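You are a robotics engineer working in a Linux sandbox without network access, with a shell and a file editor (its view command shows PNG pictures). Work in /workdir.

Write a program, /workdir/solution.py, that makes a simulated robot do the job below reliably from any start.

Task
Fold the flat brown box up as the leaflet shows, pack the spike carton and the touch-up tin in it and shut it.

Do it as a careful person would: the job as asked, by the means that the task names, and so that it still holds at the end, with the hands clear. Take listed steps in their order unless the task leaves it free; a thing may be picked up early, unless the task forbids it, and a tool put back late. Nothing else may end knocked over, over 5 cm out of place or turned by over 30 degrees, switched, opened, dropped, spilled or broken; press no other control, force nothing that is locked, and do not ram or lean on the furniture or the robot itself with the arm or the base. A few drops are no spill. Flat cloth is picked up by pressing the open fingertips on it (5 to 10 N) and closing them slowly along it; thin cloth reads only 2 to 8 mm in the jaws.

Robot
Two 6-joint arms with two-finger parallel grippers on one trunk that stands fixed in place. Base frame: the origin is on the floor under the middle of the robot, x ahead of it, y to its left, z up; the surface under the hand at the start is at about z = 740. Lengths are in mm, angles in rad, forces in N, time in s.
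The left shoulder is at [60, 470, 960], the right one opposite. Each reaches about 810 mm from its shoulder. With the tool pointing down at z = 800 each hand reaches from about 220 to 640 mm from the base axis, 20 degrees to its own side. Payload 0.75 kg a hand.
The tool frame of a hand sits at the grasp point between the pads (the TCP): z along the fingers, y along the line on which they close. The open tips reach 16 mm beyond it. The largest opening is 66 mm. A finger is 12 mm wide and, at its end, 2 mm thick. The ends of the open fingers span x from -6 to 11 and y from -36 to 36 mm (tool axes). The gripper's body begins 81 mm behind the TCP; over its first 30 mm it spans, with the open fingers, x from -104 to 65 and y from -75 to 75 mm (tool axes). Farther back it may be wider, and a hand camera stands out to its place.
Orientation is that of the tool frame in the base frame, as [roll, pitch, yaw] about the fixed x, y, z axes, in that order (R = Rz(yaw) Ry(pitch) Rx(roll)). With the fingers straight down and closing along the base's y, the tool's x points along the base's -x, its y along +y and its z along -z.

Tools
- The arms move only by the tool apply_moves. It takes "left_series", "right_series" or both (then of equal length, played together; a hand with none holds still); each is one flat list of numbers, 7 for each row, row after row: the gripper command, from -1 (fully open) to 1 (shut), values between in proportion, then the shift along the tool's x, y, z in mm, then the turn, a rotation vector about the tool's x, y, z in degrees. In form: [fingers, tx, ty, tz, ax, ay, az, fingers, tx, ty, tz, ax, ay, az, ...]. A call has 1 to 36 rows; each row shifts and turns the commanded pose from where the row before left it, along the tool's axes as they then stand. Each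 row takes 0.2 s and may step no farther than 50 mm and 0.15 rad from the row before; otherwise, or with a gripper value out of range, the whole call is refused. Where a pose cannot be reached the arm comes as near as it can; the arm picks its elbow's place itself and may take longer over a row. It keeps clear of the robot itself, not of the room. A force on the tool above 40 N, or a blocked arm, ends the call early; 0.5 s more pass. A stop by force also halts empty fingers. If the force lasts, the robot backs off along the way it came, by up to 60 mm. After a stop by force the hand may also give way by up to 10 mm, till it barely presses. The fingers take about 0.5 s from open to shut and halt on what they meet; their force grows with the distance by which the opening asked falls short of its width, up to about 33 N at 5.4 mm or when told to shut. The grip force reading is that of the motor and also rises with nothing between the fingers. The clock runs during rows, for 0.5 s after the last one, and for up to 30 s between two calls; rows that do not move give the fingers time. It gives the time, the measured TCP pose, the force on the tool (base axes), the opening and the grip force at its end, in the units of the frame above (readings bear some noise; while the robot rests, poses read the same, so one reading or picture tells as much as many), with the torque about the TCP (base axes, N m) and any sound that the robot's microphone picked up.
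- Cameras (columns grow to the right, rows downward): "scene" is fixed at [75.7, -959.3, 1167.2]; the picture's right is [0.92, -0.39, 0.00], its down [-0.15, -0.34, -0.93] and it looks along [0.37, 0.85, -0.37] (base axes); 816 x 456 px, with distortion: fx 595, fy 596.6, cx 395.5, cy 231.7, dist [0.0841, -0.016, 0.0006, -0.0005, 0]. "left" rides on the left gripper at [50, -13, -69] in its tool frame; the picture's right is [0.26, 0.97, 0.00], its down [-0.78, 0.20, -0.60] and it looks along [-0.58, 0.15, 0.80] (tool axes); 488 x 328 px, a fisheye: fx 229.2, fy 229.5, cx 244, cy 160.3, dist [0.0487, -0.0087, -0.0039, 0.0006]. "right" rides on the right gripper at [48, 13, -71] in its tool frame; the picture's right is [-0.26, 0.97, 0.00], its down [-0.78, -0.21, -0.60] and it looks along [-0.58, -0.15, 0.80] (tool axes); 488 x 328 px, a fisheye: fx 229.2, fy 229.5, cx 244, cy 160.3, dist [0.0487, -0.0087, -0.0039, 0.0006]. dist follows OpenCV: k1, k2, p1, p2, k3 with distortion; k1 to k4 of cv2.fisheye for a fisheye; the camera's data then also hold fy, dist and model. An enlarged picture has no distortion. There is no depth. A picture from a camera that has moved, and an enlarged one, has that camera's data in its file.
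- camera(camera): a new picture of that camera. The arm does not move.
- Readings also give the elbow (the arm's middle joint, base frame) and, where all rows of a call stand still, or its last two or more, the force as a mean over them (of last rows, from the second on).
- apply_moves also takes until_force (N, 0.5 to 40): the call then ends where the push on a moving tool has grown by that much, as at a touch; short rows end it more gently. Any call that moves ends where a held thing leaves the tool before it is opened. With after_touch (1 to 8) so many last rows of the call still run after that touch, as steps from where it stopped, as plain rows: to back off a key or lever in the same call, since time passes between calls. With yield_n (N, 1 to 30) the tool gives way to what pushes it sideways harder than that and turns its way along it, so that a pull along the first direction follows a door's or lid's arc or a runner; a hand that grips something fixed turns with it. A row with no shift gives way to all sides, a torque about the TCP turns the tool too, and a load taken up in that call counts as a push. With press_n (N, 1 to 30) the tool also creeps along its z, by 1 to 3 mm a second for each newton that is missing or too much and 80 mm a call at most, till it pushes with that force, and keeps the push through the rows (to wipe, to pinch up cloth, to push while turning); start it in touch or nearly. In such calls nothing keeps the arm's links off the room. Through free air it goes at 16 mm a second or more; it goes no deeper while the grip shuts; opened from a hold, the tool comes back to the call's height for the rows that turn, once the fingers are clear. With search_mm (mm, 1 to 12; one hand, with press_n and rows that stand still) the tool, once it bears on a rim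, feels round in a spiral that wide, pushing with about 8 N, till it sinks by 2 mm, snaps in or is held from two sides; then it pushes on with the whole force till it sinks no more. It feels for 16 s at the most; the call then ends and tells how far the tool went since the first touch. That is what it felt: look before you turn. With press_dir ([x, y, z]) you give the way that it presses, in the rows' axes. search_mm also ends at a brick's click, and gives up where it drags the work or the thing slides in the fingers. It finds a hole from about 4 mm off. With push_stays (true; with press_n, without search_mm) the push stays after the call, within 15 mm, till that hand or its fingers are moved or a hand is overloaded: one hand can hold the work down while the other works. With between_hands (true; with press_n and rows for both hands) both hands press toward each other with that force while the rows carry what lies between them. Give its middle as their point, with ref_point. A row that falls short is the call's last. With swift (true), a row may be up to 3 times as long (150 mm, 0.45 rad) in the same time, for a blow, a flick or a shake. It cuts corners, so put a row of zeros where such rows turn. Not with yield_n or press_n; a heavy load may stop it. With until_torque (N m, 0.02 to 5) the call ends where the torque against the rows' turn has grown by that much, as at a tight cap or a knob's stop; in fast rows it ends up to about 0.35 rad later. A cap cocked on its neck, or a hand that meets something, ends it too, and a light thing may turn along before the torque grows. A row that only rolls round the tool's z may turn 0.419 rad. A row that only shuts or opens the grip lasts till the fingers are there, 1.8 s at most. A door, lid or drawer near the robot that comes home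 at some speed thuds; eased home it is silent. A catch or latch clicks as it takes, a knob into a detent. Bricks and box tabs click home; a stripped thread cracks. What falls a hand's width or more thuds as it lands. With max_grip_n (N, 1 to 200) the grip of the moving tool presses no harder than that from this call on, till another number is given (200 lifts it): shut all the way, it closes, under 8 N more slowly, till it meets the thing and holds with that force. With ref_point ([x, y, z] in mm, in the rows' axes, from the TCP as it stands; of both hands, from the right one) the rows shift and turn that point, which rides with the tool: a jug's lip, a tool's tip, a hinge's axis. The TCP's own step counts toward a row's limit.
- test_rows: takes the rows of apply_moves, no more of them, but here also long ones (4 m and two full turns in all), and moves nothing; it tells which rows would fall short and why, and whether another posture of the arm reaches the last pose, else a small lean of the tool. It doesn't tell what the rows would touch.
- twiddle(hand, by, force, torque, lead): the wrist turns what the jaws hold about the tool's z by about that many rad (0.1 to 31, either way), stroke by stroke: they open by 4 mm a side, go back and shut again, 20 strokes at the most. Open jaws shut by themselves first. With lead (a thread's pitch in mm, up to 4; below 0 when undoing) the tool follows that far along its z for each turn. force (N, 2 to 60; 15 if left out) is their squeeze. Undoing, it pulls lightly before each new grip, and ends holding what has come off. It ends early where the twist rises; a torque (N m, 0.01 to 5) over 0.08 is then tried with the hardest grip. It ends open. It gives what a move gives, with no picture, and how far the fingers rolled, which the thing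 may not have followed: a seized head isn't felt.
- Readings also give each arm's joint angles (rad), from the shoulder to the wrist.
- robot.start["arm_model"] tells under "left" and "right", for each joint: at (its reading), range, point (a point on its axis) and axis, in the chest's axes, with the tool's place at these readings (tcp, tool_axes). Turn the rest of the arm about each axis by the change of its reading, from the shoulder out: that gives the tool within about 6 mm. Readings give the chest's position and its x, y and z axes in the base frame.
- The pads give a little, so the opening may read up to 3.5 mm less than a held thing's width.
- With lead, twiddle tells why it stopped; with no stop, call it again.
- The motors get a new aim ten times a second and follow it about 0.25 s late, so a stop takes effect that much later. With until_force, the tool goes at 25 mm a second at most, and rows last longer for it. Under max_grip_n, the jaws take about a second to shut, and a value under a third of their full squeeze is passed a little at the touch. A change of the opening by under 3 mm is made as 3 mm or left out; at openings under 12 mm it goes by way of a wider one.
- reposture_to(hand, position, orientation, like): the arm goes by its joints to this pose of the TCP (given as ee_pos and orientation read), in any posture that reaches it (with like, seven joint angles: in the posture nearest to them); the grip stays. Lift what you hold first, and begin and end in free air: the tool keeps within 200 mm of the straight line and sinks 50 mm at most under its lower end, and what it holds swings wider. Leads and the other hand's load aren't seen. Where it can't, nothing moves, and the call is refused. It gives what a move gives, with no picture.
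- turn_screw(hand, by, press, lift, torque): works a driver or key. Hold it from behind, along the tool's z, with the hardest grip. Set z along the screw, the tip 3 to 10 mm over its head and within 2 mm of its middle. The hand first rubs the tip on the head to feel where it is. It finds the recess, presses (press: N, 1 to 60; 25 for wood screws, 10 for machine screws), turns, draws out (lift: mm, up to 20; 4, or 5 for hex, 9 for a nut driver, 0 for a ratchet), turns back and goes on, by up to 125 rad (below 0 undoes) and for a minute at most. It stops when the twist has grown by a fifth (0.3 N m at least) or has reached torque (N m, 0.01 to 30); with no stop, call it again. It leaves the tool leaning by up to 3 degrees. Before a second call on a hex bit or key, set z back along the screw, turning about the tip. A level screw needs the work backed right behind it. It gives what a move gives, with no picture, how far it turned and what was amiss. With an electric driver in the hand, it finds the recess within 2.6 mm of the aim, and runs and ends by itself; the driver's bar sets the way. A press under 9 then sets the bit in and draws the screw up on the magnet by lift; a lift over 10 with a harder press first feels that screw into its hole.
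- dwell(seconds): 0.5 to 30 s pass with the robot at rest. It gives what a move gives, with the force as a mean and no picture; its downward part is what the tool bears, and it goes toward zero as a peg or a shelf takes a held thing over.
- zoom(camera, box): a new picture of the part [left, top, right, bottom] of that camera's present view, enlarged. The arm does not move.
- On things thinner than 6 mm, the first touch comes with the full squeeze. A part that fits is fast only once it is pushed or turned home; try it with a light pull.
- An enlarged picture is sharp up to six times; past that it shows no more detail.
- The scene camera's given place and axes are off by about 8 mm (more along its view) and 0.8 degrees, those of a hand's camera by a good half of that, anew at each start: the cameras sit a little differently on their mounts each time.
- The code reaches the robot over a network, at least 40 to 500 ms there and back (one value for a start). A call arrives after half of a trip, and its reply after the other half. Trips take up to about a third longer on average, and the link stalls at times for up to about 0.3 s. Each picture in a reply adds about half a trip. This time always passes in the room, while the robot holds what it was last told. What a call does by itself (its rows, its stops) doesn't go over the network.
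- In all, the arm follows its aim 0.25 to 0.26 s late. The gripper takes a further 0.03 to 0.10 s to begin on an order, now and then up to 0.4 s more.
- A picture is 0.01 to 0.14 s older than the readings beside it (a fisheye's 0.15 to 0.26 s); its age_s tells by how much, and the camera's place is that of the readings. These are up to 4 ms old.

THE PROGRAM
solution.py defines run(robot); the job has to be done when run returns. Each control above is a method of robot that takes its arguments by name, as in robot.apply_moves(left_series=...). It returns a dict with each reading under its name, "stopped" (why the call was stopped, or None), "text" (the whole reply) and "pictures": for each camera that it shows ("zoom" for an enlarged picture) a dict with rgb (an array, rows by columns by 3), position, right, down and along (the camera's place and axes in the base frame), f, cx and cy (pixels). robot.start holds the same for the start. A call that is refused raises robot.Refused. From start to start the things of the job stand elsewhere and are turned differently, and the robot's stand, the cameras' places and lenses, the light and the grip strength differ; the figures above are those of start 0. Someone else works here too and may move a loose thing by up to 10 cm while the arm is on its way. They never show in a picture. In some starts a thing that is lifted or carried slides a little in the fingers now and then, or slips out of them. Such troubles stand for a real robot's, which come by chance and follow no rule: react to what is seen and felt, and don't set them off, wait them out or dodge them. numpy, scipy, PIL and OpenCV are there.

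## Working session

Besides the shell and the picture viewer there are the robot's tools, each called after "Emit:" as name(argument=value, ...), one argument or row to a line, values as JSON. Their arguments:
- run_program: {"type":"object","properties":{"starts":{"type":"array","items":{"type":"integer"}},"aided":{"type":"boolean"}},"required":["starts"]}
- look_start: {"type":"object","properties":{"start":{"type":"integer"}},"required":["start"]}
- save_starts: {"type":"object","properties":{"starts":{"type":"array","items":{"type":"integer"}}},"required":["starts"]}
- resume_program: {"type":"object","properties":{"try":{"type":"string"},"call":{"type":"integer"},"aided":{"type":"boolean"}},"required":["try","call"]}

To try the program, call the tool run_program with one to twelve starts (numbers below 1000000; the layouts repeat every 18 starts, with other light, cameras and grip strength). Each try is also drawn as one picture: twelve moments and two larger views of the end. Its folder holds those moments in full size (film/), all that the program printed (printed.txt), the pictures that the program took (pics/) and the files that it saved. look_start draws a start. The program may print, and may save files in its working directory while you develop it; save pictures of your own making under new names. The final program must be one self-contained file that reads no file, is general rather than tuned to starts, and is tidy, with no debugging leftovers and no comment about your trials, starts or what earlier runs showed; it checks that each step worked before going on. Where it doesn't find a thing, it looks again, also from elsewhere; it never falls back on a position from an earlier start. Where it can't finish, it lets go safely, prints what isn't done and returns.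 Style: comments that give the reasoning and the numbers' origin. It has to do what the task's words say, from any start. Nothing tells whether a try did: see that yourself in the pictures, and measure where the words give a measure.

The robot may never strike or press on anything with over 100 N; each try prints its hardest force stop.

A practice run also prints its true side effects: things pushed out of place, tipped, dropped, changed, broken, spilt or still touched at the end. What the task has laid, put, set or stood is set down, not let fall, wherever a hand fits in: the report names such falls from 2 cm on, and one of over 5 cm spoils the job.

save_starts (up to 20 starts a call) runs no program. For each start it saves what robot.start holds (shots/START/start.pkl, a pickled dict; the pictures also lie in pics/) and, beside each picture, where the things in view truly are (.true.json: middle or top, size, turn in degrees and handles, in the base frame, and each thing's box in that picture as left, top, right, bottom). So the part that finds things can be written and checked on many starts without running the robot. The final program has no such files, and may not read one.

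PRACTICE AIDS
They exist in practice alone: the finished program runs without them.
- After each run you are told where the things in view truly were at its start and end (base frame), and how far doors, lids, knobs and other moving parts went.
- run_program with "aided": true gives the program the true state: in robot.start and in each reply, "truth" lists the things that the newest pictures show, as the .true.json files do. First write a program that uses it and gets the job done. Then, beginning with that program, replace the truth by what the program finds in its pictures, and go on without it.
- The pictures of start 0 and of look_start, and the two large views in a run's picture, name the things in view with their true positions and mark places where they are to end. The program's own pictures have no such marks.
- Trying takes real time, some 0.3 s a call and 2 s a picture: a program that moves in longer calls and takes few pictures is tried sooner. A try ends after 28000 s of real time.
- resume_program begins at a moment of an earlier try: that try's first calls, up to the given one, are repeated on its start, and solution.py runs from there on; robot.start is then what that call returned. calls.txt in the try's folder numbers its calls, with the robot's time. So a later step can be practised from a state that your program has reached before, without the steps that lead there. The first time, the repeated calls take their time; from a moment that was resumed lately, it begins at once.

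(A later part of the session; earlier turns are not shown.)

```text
truly, at the end (base frame, mm): flat brown box middle [400.0, 19.0, 741.0], turned -179.0 degrees; blue spike middle [551.0, -455.0, 785.0], turned -90.0 degrees; flat brown box wall top middle [398.0, 97.0, 795.0], turned to 89.1 degrees (shut 90.0, open 0.0); blue spike middle [601.0, -455.0, 785.0], turned -90.0 degrees; flat brown box front wall middle [398.0, 101.0, 768.0], turned to 89.5 degrees (shut 90.0, open 0.0); flat brown box right front ear middle [341.0, 96.0, 768.0], turned to 89.6 degrees (shut 90.0, open 0.0); drilled block middle [628.0, -455.0, 760.0], turned -90.0 degrees; flat brown box back wall middle [401.0, -64.0, 768.0], turned to 87.8 degrees (shut 90.0, open 0.0); blue spike middle [653.0, -455.0, 785.0], turned -90.0 degrees; flat brown box right back ear middle [344.0, -60.0, 768.0], turned to 89.5 degrees (shut 90.0, open 0.0); flat brown box lid middle [400.0, 12.0, 791.0], turned to 94.6 degrees (shut 90.0, open 0.0); flat brown box right side middle [313.0, 18.0, 768.0], turned to 89.7 degrees (shut 90.0, open 0.0); flat brown box right lid wing middle [321.0, 13.0, 771.0], turned to 98.4 degrees (shut 90.0, open 0.0); flat brown box left side middle [486.0, 20.0, 768.0], turned to 89.7 degrees (shut 90.0, open 0.0); blue spike middle [707.0, -455.0, 785.0], turned -90.0 degrees
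truly, parts that move: flat brown box back wall turns from 90 (shut) to 0 (open) degrees: -0.1 at the start, -1.7 to 90.5 on the way, 87.8 at the end; flat brown box left back ear turns from 90 (shut) to 0 (open) degrees: -0 at the start, -78.8 to 138 on the way, 89.5 at the end; flat brown box lid turns from 90 (shut) to 0 (open) degrees: 0.1 at the start, -1.1 to 94.6 on the way, 94.6 at the end; flat brown box right back ear turns from 90 (shut) to 0 (open) degrees: -0 at the start, -77.7 to 139.5 on the way, 89.5 at the end; flat brown box left side turns from 90 (shut) to 0 (open) degrees: -0 at the start, -0 to 161.1 on the way, 89.7 at the end; flat brown box right side turns from 90 (shut) to 0 (open) degrees: -0 at the start, -0 to 160.8 on the way, 89.7 at the end; flat brown box left lid wing turns from 90 (shut) to 0 (open) degrees: -0 at the start, -0 to 172 on the way, 99.3 at the end; flat brown box right lid wing turns from 90 (shut) to 0 (open) degrees: -0 at the start, -0 to 172 on the way, 98.4 at the end
The box is packed and shut.

start 1088: the program ran to its end; ended at 1320 s after 638 calls; force stops 1, the hardest at 40 N; side effects: none; picture: runs/106_start1088/film.png
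truly, at the start (base frame, mm): flat brown box middle [413.0, -267.0, 742.0], turned 44.0 degrees; spike carton middle [475.0, 124.0, 750.0], turned 147.0 degrees; flat brown box inside top [412.0, -266.0, 743.0], turned 44.0 degrees; touch-up tin middle [355.0, 104.0, 750.0], turned -42.0 degrees; flat brown box front wall middle [489.0, -345.0, 742.0], turned to 0.0 degrees (shut 90.0, open 0.0); flat brown box wall top middle [510.0, -366.0, 742.0], turned to -0.0 degrees (shut 90.0, open 0.0); flat brown box left side middle [332.0, -346.0, 742.0], turned to -0.0 degrees (shut 90.0, open 0.0); flat brown box right side middle [494.0, -188.0, 742.0], turned to -0.0 degrees (shut 90.0, open 0.0); flat brown box left front ear middle [408.0, -423.0, 742.0], turned to -0.0 degrees (shut 90.0, open 0.0); flat brown box inner wall middle [530.0, -387.0, 742.0], turned to 0.0 degrees (shut 90.0, open 0.0); flat brown box right front ear middle [569.0, -265.0, 742.0], turned to -0.0 degrees (shut 90.0, open 0.0); flat brown box back wall middle [338.0, -190.0, 742.0], turned to -0.1 degrees (shut 90.0, open 0.0); flat brown box left back ear middle [257.0, -269.0, 742.0], turned to -0.0 degrees (shut 90.0, open 0.0); flat brown box right back ear middle [419.0, -111.0, 742.0], turned to -0.0 degrees (shut 90.0, open 0.0); flat brown box right lid wing middle [337.0, -42.0, 741.0], turned to -0.0 degrees (shut 90.0, open 0.0); flat brown box lid middle [266.0, -116.0, 741.0], turned to 0.1 degrees (shut 90.0, open 0.0)
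truly, at the end (base frame, mm): flat brown box middle [404.0, -13.0, 741.0], turned 0.0 degrees; flat brown box wall top middle [404.0, -91.0, 795.0], turned to 86.9 degrees (shut 90.0, open 0.0); flat brown box front wall middle [404.0, -94.0, 768.0], turned to 89.5 degrees (shut 90.0, open 0.0); flat brown box inner wall middle [404.0, -87.0, 769.0], turned to 92.3 degrees (shut 90.0, open 0.0); flat brown box back wall middle [405.0, 70.0, 768.0], turned to 87.8 degrees (shut 90.0, open 0.0); flat brown box left back ear middle [347.0, 66.0, 768.0], turned to 89.5 degrees (shut 90.0, open 0.0); blue spike middle [501.0, -605.0, 785.0], turned -90.0 degrees; flat brown box lid middle [404.0, -6.0, 792.0], turned to 94.3 degrees (shut 90.0, open 0.0); blue spike middle [551.0, -605.0, 785.0], turned -90.0 degrees; flat brown box left side middle [318.0, -12.0, 768.0], turned to 89.7 degrees (shut 90.0, open 0.0); flat brown box left lid wing middle [325.0, -8.0, 771.0], turned to 98.0 degrees (shut 90.0, open 0.0); flat brown box right side middle [491.0, -13.0, 768.0], turned to 89.7 degrees (shut 90.0, open 0.0); blue spike middle [603.0, -605.0, 785.0], turned -90.0 degrees; drilled block middle [578.0, -605.0, 760.0], turned -90.0 degrees; blue spike middle [657.0, -605.0, 785.0], turned -90.0 degrees
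truly, parts that move: flat brown box front wall turns from 90 (shut) to 0 (open) degrees: 0 at the start, -0.2 to 90.8 on the way, 89.5 at the end; flat brown box wall top turns from 90 (shut) to 0 (open) degrees: -0 at the start, -0 to 98.4 on the way, 86.9 at the end; flat brown box left side turns from 90 (shut) to 0 (open) degrees: -0 at the start, -0 to 160.6 on the way, 89.7 at the end; flat brown box right side turns from 90 (shut) to 0 (open) degrees: -0 at the start, -0 to 161.1 on the way, 89.7 at the end; flat brown box left front ear turns from 90 (shut) to 0 (open) degrees: -0 at the start, -76.7 to 139 on the way, 89.6 at the end; flat brown box inner wall turns from 90 (shut) to 0 (open) degrees: 0 at the start, 0 to 109.7 on the way, 92.3 at the end; flat brown box right front ear turns from 90 (shut) to 0 (open) degrees: -0 at the start, -78.7 to 138.8 on the way, 89.6 at the end; flat brown box back wall turns from 90 (shut) to 0 (open) degrees: -0.1 at the start, -1.8 to 90.5 on the way, 87.8 at the end
Once more, near side: stopped in row 6 (left hand): the force on the tool passed its limit at 40 N (the readings are from after the stop); the commanded pose is now the measured one
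Once more, spike carton: stopped in row 9 (left hand): the held thing left the tool; the commanded pose is now the measured one
The box is packed and shut.

start 1089: the program ran to its end; ended at 1108 s after 570 calls; force stops 0; side effects: none; picture: runs/106_start1089/film.png
truly, at the start (base frame, mm): flat brown box middle [413.0, -128.0, 742.0], turned -146.0 degrees; spike carton middle [411.0, 212.0, 750.0], turned -16.0 degrees; flat brown box inside top [413.0, -130.0, 743.0], turned -146.0 degrees; touch-up tin middle [294.0, 108.0, 750.0], turned 169.0 degrees; flat brown box right side middle [318.0, -191.0, 742.0], turned to -0.0 degrees (shut 90.0, open 0.0); flat brown box right front ear middle [259.0, -101.0, 742.0], turned to -0.0 degrees (shut 90.0, open 0.0); flat brown box front wall middle [353.0, -38.0, 742.0], turned to 0.0 degrees (shut 90.0, open 0.0); flat brown box wall top middle [336.0, -13.0, 742.0], turned to -0.0 degrees (shut 90.0, open 0.0); flat brown box inner wall middle [320.0, 12.0, 742.0], turned to 0.0 degrees (shut 90.0, open 0.0); flat brown box right back ear middle [378.0, -280.0, 742.0], turned to -0.0 degrees (shut 90.0, open 0.0); flat brown box back wall middle [472.0, -218.0, 742.0], turned to -0.1 degrees (shut 90.0, open 0.0); flat brown box left side middle [507.0, -65.0, 742.0], turned to -0.0 degrees (shut 90.0, open 0.0); flat brown box left front ear middle [447.0, 24.0, 742.0], turned to -0.0 degrees (shut 90.0, open 0.0); flat brown box left back ear middle [566.0, -155.0, 742.0], turned to -0.0 degrees (shut 90.0, open 0.0); flat brown box right lid wing middle [446.0, -364.0, 741.0], turned to -0.0 degrees (shut 90.0, open 0.0); flat brown box lid middle [529.0, -304.0, 741.0],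 turned to 0.1 degrees (shut 90.0, open 0.0)
truly, at the end (base frame, mm): flat brown box middle [401.0, 29.0, 741.0], turned -178.0 degrees; blue spike middle [501.0, -505.0, 785.0], turned -90.0 degrees; flat brown box wall top middle [398.0, 107.0, 795.0], turned to 88.1 degrees (shut 90.0, open 0.0); blue spike middle [551.0, -505.0, 785.0], turned -90.0 degrees; flat brown box front wall middle [398.0, 111.0, 768.0], turned to 89.5 degrees (shut 90.0, open 0.0); flat brown box right front ear middle [341.0, 105.0, 768.0], turned to 89.6 degrees (shut 90.0, open 0.0); flat brown box inner wall middle [398.0, 103.0, 769.0], turned to 91.1 degrees (shut 90.0, open 0.0); blue spike middle [603.0, -505.0, 785.0], turned -90.0 degrees; drilled block middle [578.0, -505.0, 760.0], turned -90.0 degrees; flat brown box back wall middle [404.0, -54.0, 768.0], turned to 87.8 degrees (shut 90.0, open 0.0); flat brown box lid middle [401.0, 22.0, 791.0], turned to 94.6 degrees (shut 90.0, open 0.0); blue spike middle [657.0, -505.0, 785.0], turned -90.0 degrees; flat brown box right side middle [315.0, 26.0, 768.0], turned to 89.7 degrees (shut 90.0, open 0.0); flat brown box right lid wing middle [322.0, 21.0, 771.0], turned to 97.7 degrees (shut 90.0, open 0.0); flat brown box left side middle [488.0, 32.0, 768.0], turned to 89.7 degrees (shut 90.0, open 0.0)
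truly, parts that move: flat brown box right side turns from 90 (shut) to 0 (open) degrees: -0 at the start, -0 to 160.2 on the way, 89.7 at the end; flat brown box right front ear turns from 90 (shut) to 0 (open) degrees: -0 at the start, -75.2 to 140.2 on the way, 89.6 at the end; flat brown box front wall turns from 90 (shut) to 0 (open) degrees: 0 at the start, -0.1 to 90.8 on the way, 89.5 at the end; flat brown box wall top turns from 90 (shut) to 0 (open) degrees: -0 at the start, -0.1 to 98.5 on the way, 88.1 at the end; flat brown box inner wall turns from 90 (shut) to 0 (open) degrees: 0 at the start, 0 to 109.8 on the way, 91.1 at the end; flat brown box right back ear turns from 90 (shut) to 0 (open) degrees: -0 at the start, -75.2 to 139.8 on the way, 89.5 at the end; flat brown box back wall turns from 90 (shut) to 0 (open) degrees: -0.1 at the start, -1.7 to 90.5 on the way, 87.8 at the end; flat brown box left side turns from 90 (shut) to 0 (open) degrees: -0 at the start, -0 to 161 on the way, 89.7 at the end
Once more, near side: stopped in row 6 (left hand): the held thing left the tool; the commanded pose is now the measured one
The box is packed and shut.

start 1090: the program ran to its end; ended at 1178 s after 563 calls; force stops 0; side effects: none; picture: runs/106_start1090/film.png
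truly, at the start (base frame, mm): flat brown box middle [515.0, -237.0, 742.0], turned 2.0 degrees; spike carton middle [329.0, 101.0, 750.0], turned 56.0 degrees; flat brown box inside top [515.0, -236.0, 743.0], turned 2.0 degrees; touch-up tin middle [479.0, 228.0, 750.0], turned 146.0 degrees; flat brown box left side middle [402.0, -242.0, 742.0], turned to -0.0 degrees (shut 90.0, open 0.0); flat brown box left back ear middle [397.0, -135.0, 742.0], turned to -0.0 degrees (shut 90.0, open 0.0); flat brown box left front ear middle [406.0, -350.0, 742.0], turned to -0.0 degrees (shut 90.0, open 0.0); flat brown box left lid wing middle [403.0, -27.0, 741.0], turned to -0.0 degrees (shut 90.0, open 0.0); flat brown box back wall middle [510.0, -129.0, 742.0], turned to -0.1 degrees (shut 90.0, open 0.0); flat brown box front wall middle [519.0, -346.0, 742.0], turned to 0.0 degrees (shut 90.0, open 0.0); flat brown box lid flap middle [502.0, 72.0, 741.0], turned to -0.0 degrees (shut 90.0, open 0.0); flat brown box wall top middle [520.0, -375.0, 742.0], turned to -0.0 degrees (shut 90.0, open 0.0); flat brown box lid middle [506.0, -26.0, 741.0], turned to 0.1 degrees (shut 90.0, open 0.0); flat brown box inner wall middle [522.0, -405.0, 742.0], turned to 0.0 degrees (shut 90.0, open 0.0); flat brown box right side middle [628.0, -233.0, 742.0], turned to -0.0 degrees (shut 90.0, open 0.0); flat brown box right back ear middle [623.0, -125.0, 742.0], turned to -0.0 degrees (shut 90.0, open 0.0)
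truly, at the end (base frame, mm): flat brown box middle [408.0, -23.0, 741.0], turned -2.0 degrees; flat brown box wall top middle [405.0, -101.0, 794.0], turned to 90.6 degrees (shut 90.0, open 0.0); flat brown box front wall middle [405.0, -105.0, 768.0], turned to 89.5 degrees (shut 90.0, open 0.0); flat brown box inner wall middle [406.0, -97.0, 768.0], turned to 88.6 degrees (shut 90.0, open 0.0); blue spike middle [601.0, -505.0, 785.0], turned -90.0 degrees; flat brown box back wall middle [410.0, 60.0, 768.0], turned to 87.8 degrees (shut 90.0, open 0.0); flat brown box left back ear middle [353.0, 57.0, 768.0], turned to 89.5 degrees (shut 90.0, open 0.0); flat brown box lid middle [408.0, -16.0, 792.0], turned to 94.3 degrees (shut 90.0, open 0.0); blue spike middle [651.0, -505.0, 785.0], turned -90.0 degrees; flat brown box left side middle [321.0, -20.0, 768.0], turned to 89.7 degrees (shut 90.0, open 0.0); flat brown box left lid wing middle [329.0, -16.0, 771.0], turned to 97.8 degrees (shut 90.0, open 0.0); flat brown box right side middle [494.0, -25.0, 768.0], turned to 89.7 degrees (shut 90.0, open 0.0); drilled block middle [678.0, -505.0, 760.0], turned -90.0 degrees; blue spike middle [703.0, -505.0, 785.0], turned -90.0 degrees
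truly, parts that move: flat brown box left side turns from 90 (shut) to 0 (open) degrees: -0 at the start, -0 to 160.7 on the way, 89.7 at the end; flat brown box left back ear turns from 90 (shut) to 0 (open) degrees: -0 at the start, -77 to 141.7 on the way, 89.5 at the end; flat brown box left front ear turns from 90 (shut) to 0 (open) degrees: -0 at the start, -77.1 to 137.4 on the way, 89.6 at the end; flat brown box left lid wing turns from 90 (shut) to 0 (open) degrees: -0 at the start, -0 to 172 on the way, 97.8 at the end; flat brown box back wall turns from 90 (shut) to 0 (open) degrees: -0.1 at the start, -1.2 to 90.5 on the way, 87.8 at the end; flat brown box front wall turns from 90 (shut) to 0 (open) degrees: 0 at the start, 0 to 90.9 on the way, 89.5 at the end; flat brown box lid flap turns from 90 (shut) to 0 (open) degrees: -0 at the start, -0 to 120 on the way, 85.5 at the end; flat brown box wall top turns from 90 (shut) to 0 (open) degrees: -0 at the start, -0 to 98.4 on the way, 90.6 at the end
The box is packed and shut.

start 1091: the program ran to its end; ended at 1268 s after 576 calls; force stops 0; side effects: none; picture: runs/106_start1091/film.png
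truly, at the start (base frame, mm): flat brown box middle [312.0, -172.0, 742.0], turned 7.0 degrees; spike carton middle [496.0, 125.0, 750.0], turned 173.0 degrees; flat brown box inside top [312.0, -170.0, 743.0], turned 7.0 degrees; touch-up tin middle [405.0, 221.0, 750.0], turned 28.0 degrees; flat brown box lid flap middle [274.0, 136.0, 741.0], turned to -0.0 degrees (shut 90.0, open 0.0); flat brown box lid middle [286.0, 38.0, 741.0], turned to 0.1 degrees (shut 90.0, open 0.0); flat brown box back wall middle [299.0, -64.0, 742.0], turned to -0.1 degrees (shut 90.0, open 0.0); flat brown box left side middle [199.0, -186.0, 742.0], turned to -0.0 degrees (shut 90.0, open 0.0); flat brown box front wall middle [325.0, -279.0, 742.0], turned to 0.0 degrees (shut 90.0, open 0.0); flat brown box left lid wing middle [184.0, 29.0, 741.0], turned to -0.0 degrees (shut 90.0, open 0.0); flat brown box right side middle [424.0, -158.0, 742.0], turned to -0.0 degrees (shut 90.0, open 0.0); flat brown box right lid wing middle [388.0, 53.0, 741.0], turned to -0.0 degrees (shut 90.0, open 0.0); flat brown box wall top middle [328.0, -309.0, 742.0], turned to -0.0 degrees (shut 90.0, open 0.0); flat brown box left back ear middle [187.0, -79.0, 742.0], turned to -0.0 degrees (shut 90.0, open 0.0); flat brown box left front ear middle [213.0, -292.0, 742.0], turned to -0.0 degrees (shut 90.0, open 0.0); flat brown box right back ear middle [411.0, -52.0, 742.0], turned to -0.0 degrees (shut 90.0, open 0.0)
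truly, at the end (base frame, mm): flat brown box middle [408.0, -22.0, 741.0], turned -2.0 degrees; blue spike middle [501.0, -505.0, 785.0], turned -90.0 degrees; flat brown box wall top middle [405.0, -100.0, 794.0], turned to 90.9 degrees (shut 90.0, open 0.0); blue spike middle [551.0, -505.0, 785.0], turned -90.0 degrees; flat brown box front wall middle [405.0, -104.0, 768.0], turned to 89.5 degrees (shut 90.0, open 0.0); flat brown box inner wall middle [405.0, -97.0, 768.0], turned to 88.3 degrees (shut 90.0, open 0.0); blue spike middle [603.0, -505.0, 785.0], turned -90.0 degrees; drilled block middle [578.0, -505.0, 760.0], turned -90.0 degrees; flat brown box back wall middle [411.0, 61.0, 768.0], turned to 87.8 degrees (shut 90.0, open 0.0); flat brown box left back ear middle [354.0, 59.0, 768.0], turned to 89.5 degrees (shut 90.0, open 0.0); flat brown box right back ear middle [468.0, 54.0, 768.0], turned to 89.5 degrees (shut 90.0, open 0.0); flat brown box lid middle [408.0, -15.0, 791.0], turned to 94.4 degrees (shut 90.0, open 0.0); flat brown box left side middle [321.0, -18.0, 768.0], turned to 89.7 degrees (shut 90.0, open 0.0); flat brown box left lid wing middle [329.0, -14.0, 771.0], turned to 98.3 degrees (shut 90.0, open 0.0); blue spike middle [657.0, -505.0, 785.0], turned -90.0 degrees; flat brown box right side middle [495.0, -25.0, 768.0], turned to 89.7 degrees (shut 90.0, open 0.0)
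truly, parts that move: flat brown box lid flap turns from 90 (shut) to 0 (open) degrees: -0 at the start, -0 to 120.5 on the way, 85.3 at the end; flat brown box lid turns from 90 (shut) to 0 (open) degrees: 0.1 at the start, -1 to 94.7 on the way, 94.4 at the end; flat brown box back wall turns from 90 (shut) to 0 (open) degrees: -0.1 at the start, -1.7 to 90.5 on the way, 87.8 at the end; flat brown box left side turns from 90 (shut) to 0 (open) degrees: -0 at the start, -0 to 160.8 on the way, 89.7 at the end; flat brown box front wall turns from 90 (shut) to 0 (open) degrees: 0 at the start, -0.3 to 90.8 on the way, 89.5 at the end; flat brown box left lid wing turns from 90 (shut) to 0 (open) degrees: -0 at the start, -0 to 172 on the way, 98.3 at the end; flat brown box right side turns from 90 (shut) to 0 (open) degrees: -0 at the start, -0 to 161.3 on the way, 89.7 at the end; flat brown box right lid wing turns from 90 (shut) to 0 (open) degrees: -0 at the start, -0 to 172 on the way, 99.9 at the end
Once more, near side: the touch-up tin is not where it was
The box is packed and shut.

start 1092: the program ran to its end; ended at 1189 s after 542 calls; force stops 0; side effects: none; picture: runs/106_start1092/film.png
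truly, at the start (base frame, mm): flat brown box middle [441.0, -44.0, 742.0], turned -161.0 degrees; spike carton middle [459.0, 231.0, 750.0], turned -81.0 degrees; flat brown box inside top [442.0, -45.0, 743.0], turned -161.0 degrees; touch-up tin middle [345.0, 231.0, 750.0], turned 29.0 degrees; flat brown box right side middle [334.0, -81.0, 742.0], turned to -0.0 degrees (shut 90.0, open 0.0); flat brown box right back ear middle [370.0, -183.0, 742.0], turned to -0.0 degrees (shut 90.0, open 0.0); flat brown box inner wall middle [386.0, 114.0, 742.0], turned to 0.0 degrees (shut 90.0, open 0.0); flat brown box right front ear middle [299.0, 20.0, 742.0], turned to -0.0 degrees (shut 90.0, open 0.0); flat brown box left front ear middle [512.0, 95.0, 742.0], turned to -0.0 degrees (shut 90.0, open 0.0); flat brown box wall top middle [395.0, 87.0, 742.0], turned to -0.0 degrees (shut 90.0, open 0.0); flat brown box back wall middle [477.0, -146.0, 742.0], turned to -0.1 degrees (shut 90.0, open 0.0); flat brown box front wall middle [405.0, 58.0, 742.0], turned to 0.0 degrees (shut 90.0, open 0.0); flat brown box right lid wing middle [416.0, -280.0, 741.0], turned to -0.0 degrees (shut 90.0, open 0.0); flat brown box left side middle [548.0, -6.0, 742.0], turned to -0.0 degrees (shut 90.0, open 0.0); flat brown box lid middle [511.0, -243.0, 741.0], turned to 0.1 degrees (shut 90.0, open 0.0); flat brown box left back ear middle [583.0, -108.0, 742.0], turned to -0.0 degrees (shut 90.0, open 0.0)
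truly, at the end (base frame, mm): flat brown box middle [403.0, 12.0, 741.0], turned -179.0 degrees; blue spike middle [501.0, -505.0, 785.0], turned -90.0 degrees; blue spike middle [551.0, -505.0, 785.0], turned -90.0 degrees; flat brown box wall top middle [402.0, 91.0, 795.0], turned to 90.3 degrees (shut 90.0, open 0.0); flat brown box front wall middle [402.0, 94.0, 768.0], turned to 89.5 degrees (shut 90.0, open 0.0); flat brown box right front ear middle [345.0, 90.0, 768.0], turned to 89.6 degrees (shut 90.0, open 0.0); flat brown box inner wall middle [402.0, 87.0, 768.0], turned to 88.9 degrees (shut 90.0, open 0.0); blue spike middle [603.0, -505.0, 785.0], turned -90.0 degrees; drilled block middle [578.0, -505.0, 760.0], turned -90.0 degrees; flat brown box back wall middle [404.0, -70.0, 768.0], turned to 87.8 degrees (shut 90.0, open 0.0); blue spike middle [657.0, -505.0, 785.0], turned -90.0 degrees; flat brown box lid middle [403.0, 5.0, 791.0], turned to 94.6 degrees (shut 90.0, open 0.0); flat brown box right side middle [316.0, 11.0, 768.0], turned to 89.7 degrees (shut 90.0, open 0.0); flat brown box right lid wing middle [324.0, 7.0, 771.0], turned to 98.0 degrees (shut 90.0, open 0.0); flat brown box left side middle [490.0, 14.0, 768.0], turned to 89.7 degrees (shut 90.0, open 0.0)
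truly, parts that move: flat brown box right side turns from 90 (shut) to 0 (open) degrees: -0 at the start, -0 to 160.8 on the way, 89.7 at the end; flat brown box right back ear turns from 90 (shut) to 0 (open) degrees: -0 at the start, -77.7 to 140.7 on the way, 89.5 at the end; flat brown box inner wall turns from 90 (shut) to 0 (open) degrees: 0 at the start, -1.4 to 109.5 on the way, 88.9 at the end; flat brown box right front ear turns from 90 (shut) to 0 (open) degrees: -0 at the start, -77.7 to 137.9 on the way, 89.6 at the end; flat brown box left front ear turns from 90 (shut) to 0 (open) degrees: -0 at the start, -78.9 to 137.5 on the way, 89.6 at the end; flat brown box wall top turns from 90 (shut) to 0 (open) degrees: -0 at the start, -1.4 to 98.5 on the way, 90.3 at the end; flat brown box back wall turns from 90 (shut) to 0 (open) degrees: -0.1 at the start, -1.4 to 90.5 on the way, 87.8 at the end; flat brown box front wall turns from 90 (shut) to 0 (open) degrees: 0 at the start, -1 to 91 on the way, 89.5 at the end
The box is packed and shut.

start 1093: the program ran to its end; ended at 1355 s after 642 calls; force stops 1, the hardest at 40 N; side effects: none; picture: runs/106_start1093/film.png
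truly, at the start (base frame, mm): flat brown box middle [497.0, -245.0, 742.0], turned 162.0 degrees; spike carton middle [501.0, 64.0, 750.0], turned -11.0 degrees; flat brown box inside top [496.0, -247.0, 743.0], turned 162.0 degrees; touch-up tin middle [382.0, 119.0, 750.0], turned 70.0 degrees; flat brown box back wall middle [463.0, -348.0, 742.0], turned to -0.1 degrees (shut 90.0, open 0.0); flat brown box lid middle [431.0, -446.0, 741.0], turned to 0.1 degrees (shut 90.0, open 0.0); flat brown box right back ear middle [356.0, -312.0, 742.0], turned to -0.0 degrees (shut 90.0, open 0.0); flat brown box right lid wing middle [332.0, -417.0, 741.0], turned to -0.0 degrees (shut 90.0, open 0.0); flat brown box left back ear middle [571.0, -383.0, 742.0], turned to -0.0 degrees (shut 90.0, open 0.0); flat brown box left lid wing middle [527.0, -481.0, 741.0], turned to -0.0 degrees (shut 90.0, open 0.0); flat brown box right side middle [389.0, -210.0, 742.0], turned to -0.0 degrees (shut 90.0, open 0.0); flat brown box lid flap middle [400.0, -539.0, 741.0], turned to -0.0 degrees (shut 90.0, open 0.0); flat brown box right front ear middle [423.0, -107.0, 742.0], turned to -0.0 degrees (shut 90.0, open 0.0); flat brown box left side middle [604.0, -280.0, 742.0], turned to -0.0 degrees (shut 90.0, open 0.0); blue spike middle [601.0, -605.0, 785.0], turned -90.0 degrees; flat brown box inner wall middle [549.0, -86.0, 742.0], turned to 0.0 degrees (shut 90.0, open 0.0)
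truly, at the end (base frame, mm): flat brown box middle [401.0, 10.0, 741.0], turned -180.0 degrees; flat brown box wall top middle [401.0, 89.0, 795.0], turned to 88.7 degrees (shut 90.0, open 0.0); flat brown box front wall middle [401.0, 92.0, 768.0], turned to 89.5 degrees (shut 90.0, open 0.0); flat brown box right front ear middle [343.0, 89.0, 768.0], turned to 89.6 degrees (shut 90.0, open 0.0); flat brown box inner wall middle [401.0, 85.0, 769.0], turned to 90.5 degrees (shut 90.0, open 0.0); flat brown box lid flap middle [401.0, 80.0, 767.0], turned to 85.5 degrees (shut 90.0, open 0.0); flat brown box back wall middle [401.0, -72.0, 768.0], turned to 87.8 degrees (shut 90.0, open 0.0); flat brown box lid middle [401.0, 3.0, 792.0], turned to 94.3 degrees (shut 90.0, open 0.0); blue spike middle [601.0, -605.0, 785.0], turned -90.0 degrees; flat brown box right side middle [314.0, 10.0, 768.0], turned to 89.7 degrees (shut 90.0, open 0.0); flat brown box right lid wing middle [322.0, 6.0, 771.0], turned to 98.4 degrees (shut 90.0, open 0.0); flat brown box left side middle [487.0, 10.0, 768.0], turned to 89.7 degrees (shut 90.0, open 0.0); blue spike middle [651.0, -605.0, 785.0], turned -90.0 degrees; drilled block middle [678.0, -605.0, 760.0], turned -90.0 degrees; blue spike middle [703.0, -605.0, 785.0], turned -90.0 degrees
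truly, parts that move: flat brown box back wall turns from 90 (shut) to 0 (open) degrees: -0.1 at the start, -1.6 to 90.5 on the way, 87.8 at the end; flat brown box lid turns from 90 (shut) to 0 (open) degrees: 0.1 at the start, -1.2 to 94.7 on the way, 94.3 at the end; flat brown box right back ear turns from 90 (shut) to 0 (open) degrees: -0 at the start, -77.6 to 140.8 on the way, 89.5 at the end; flat brown box right lid wing turns from 90 (shut) to 0 (open) degrees: -0 at the start, -0 to 172 on the way, 98.4 at the end; flat brown box left back ear turns from 90 (shut) to 0 (open) degrees: -0 at the start, -78.8 to 137.5 on the way, 89.5 at the end; flat brown box left lid wing turns from 90 (shut) to 0 (open) degrees: -0 at the start, -0 to 172 on the way, 98.8 at the end; flat brown box right side turns from 90 (shut) to 0 (open) degrees: -0 at the start, -0 to 160.8 on the way, 89.7 at the end; flat brown box lid flap turns from 90 (shut) to 0 (open) degrees: -0 at the start, -0 to 117.1 on the way, 85.5 at the end
Once more, wing+: stopped in row 10 (left hand): the force on the tool passed its limit at 40 N (the readings are from after the stop); the commanded pose is now the measured one
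The box is packed and shut.
```

```bash
cd /workdir && md5sum solution.py dev/final_v4.py && cat dev/ends.py && python3 dev/ends.py 106 && ls -la /tmp/ends.png
```

```text
19164522d59af1a81dba108fbc9cfe99  solution.py
19164522d59af1a81dba108fbc9cfe99  dev/final_v4.py
import sys,glob,re
from PIL import Image, ImageDraw
ds=sorted(glob.glob(f'/workdir/runs/{sys.argv[1]}_*'))
W,H=330,222
rows=(len(ds)+1)//2
M=Image.new('RGB',(W*6,H*rows))
for i,d in enumerate(ds):
    ps=sorted(glob.glob(d+'/pics/*.png'),key=lambda p:int(re.findall(r'(\d+)_',p.split('/')[-1])[0]))
    hand=[p for p in ps if 'scene' not in p]
    # last three are the final inspection; before them the glance before closing, and before that the look after setting down
    pick=[hand[-4],hand[-3],[p for p in ps if 'scene' in p][-1]]
    for j,p in enumerate(pick):
        im=Image.open(p).convert('RGB')
        if j==2: im=im.crop((200,100,560,342))
        im=im.resize((W,H)); ImageDraw.Draw(im).text((4,4),d[-4:]+' '+p.split('/')[-1],fill='yellow')
        M.paste(im,(W*(3*(i%2)+j),H*(i//2)))
M.save('/tmp/ends.png')
-rw-r--r-- 1 agent agent 3661795 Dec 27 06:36 /tmp/ends.png
```

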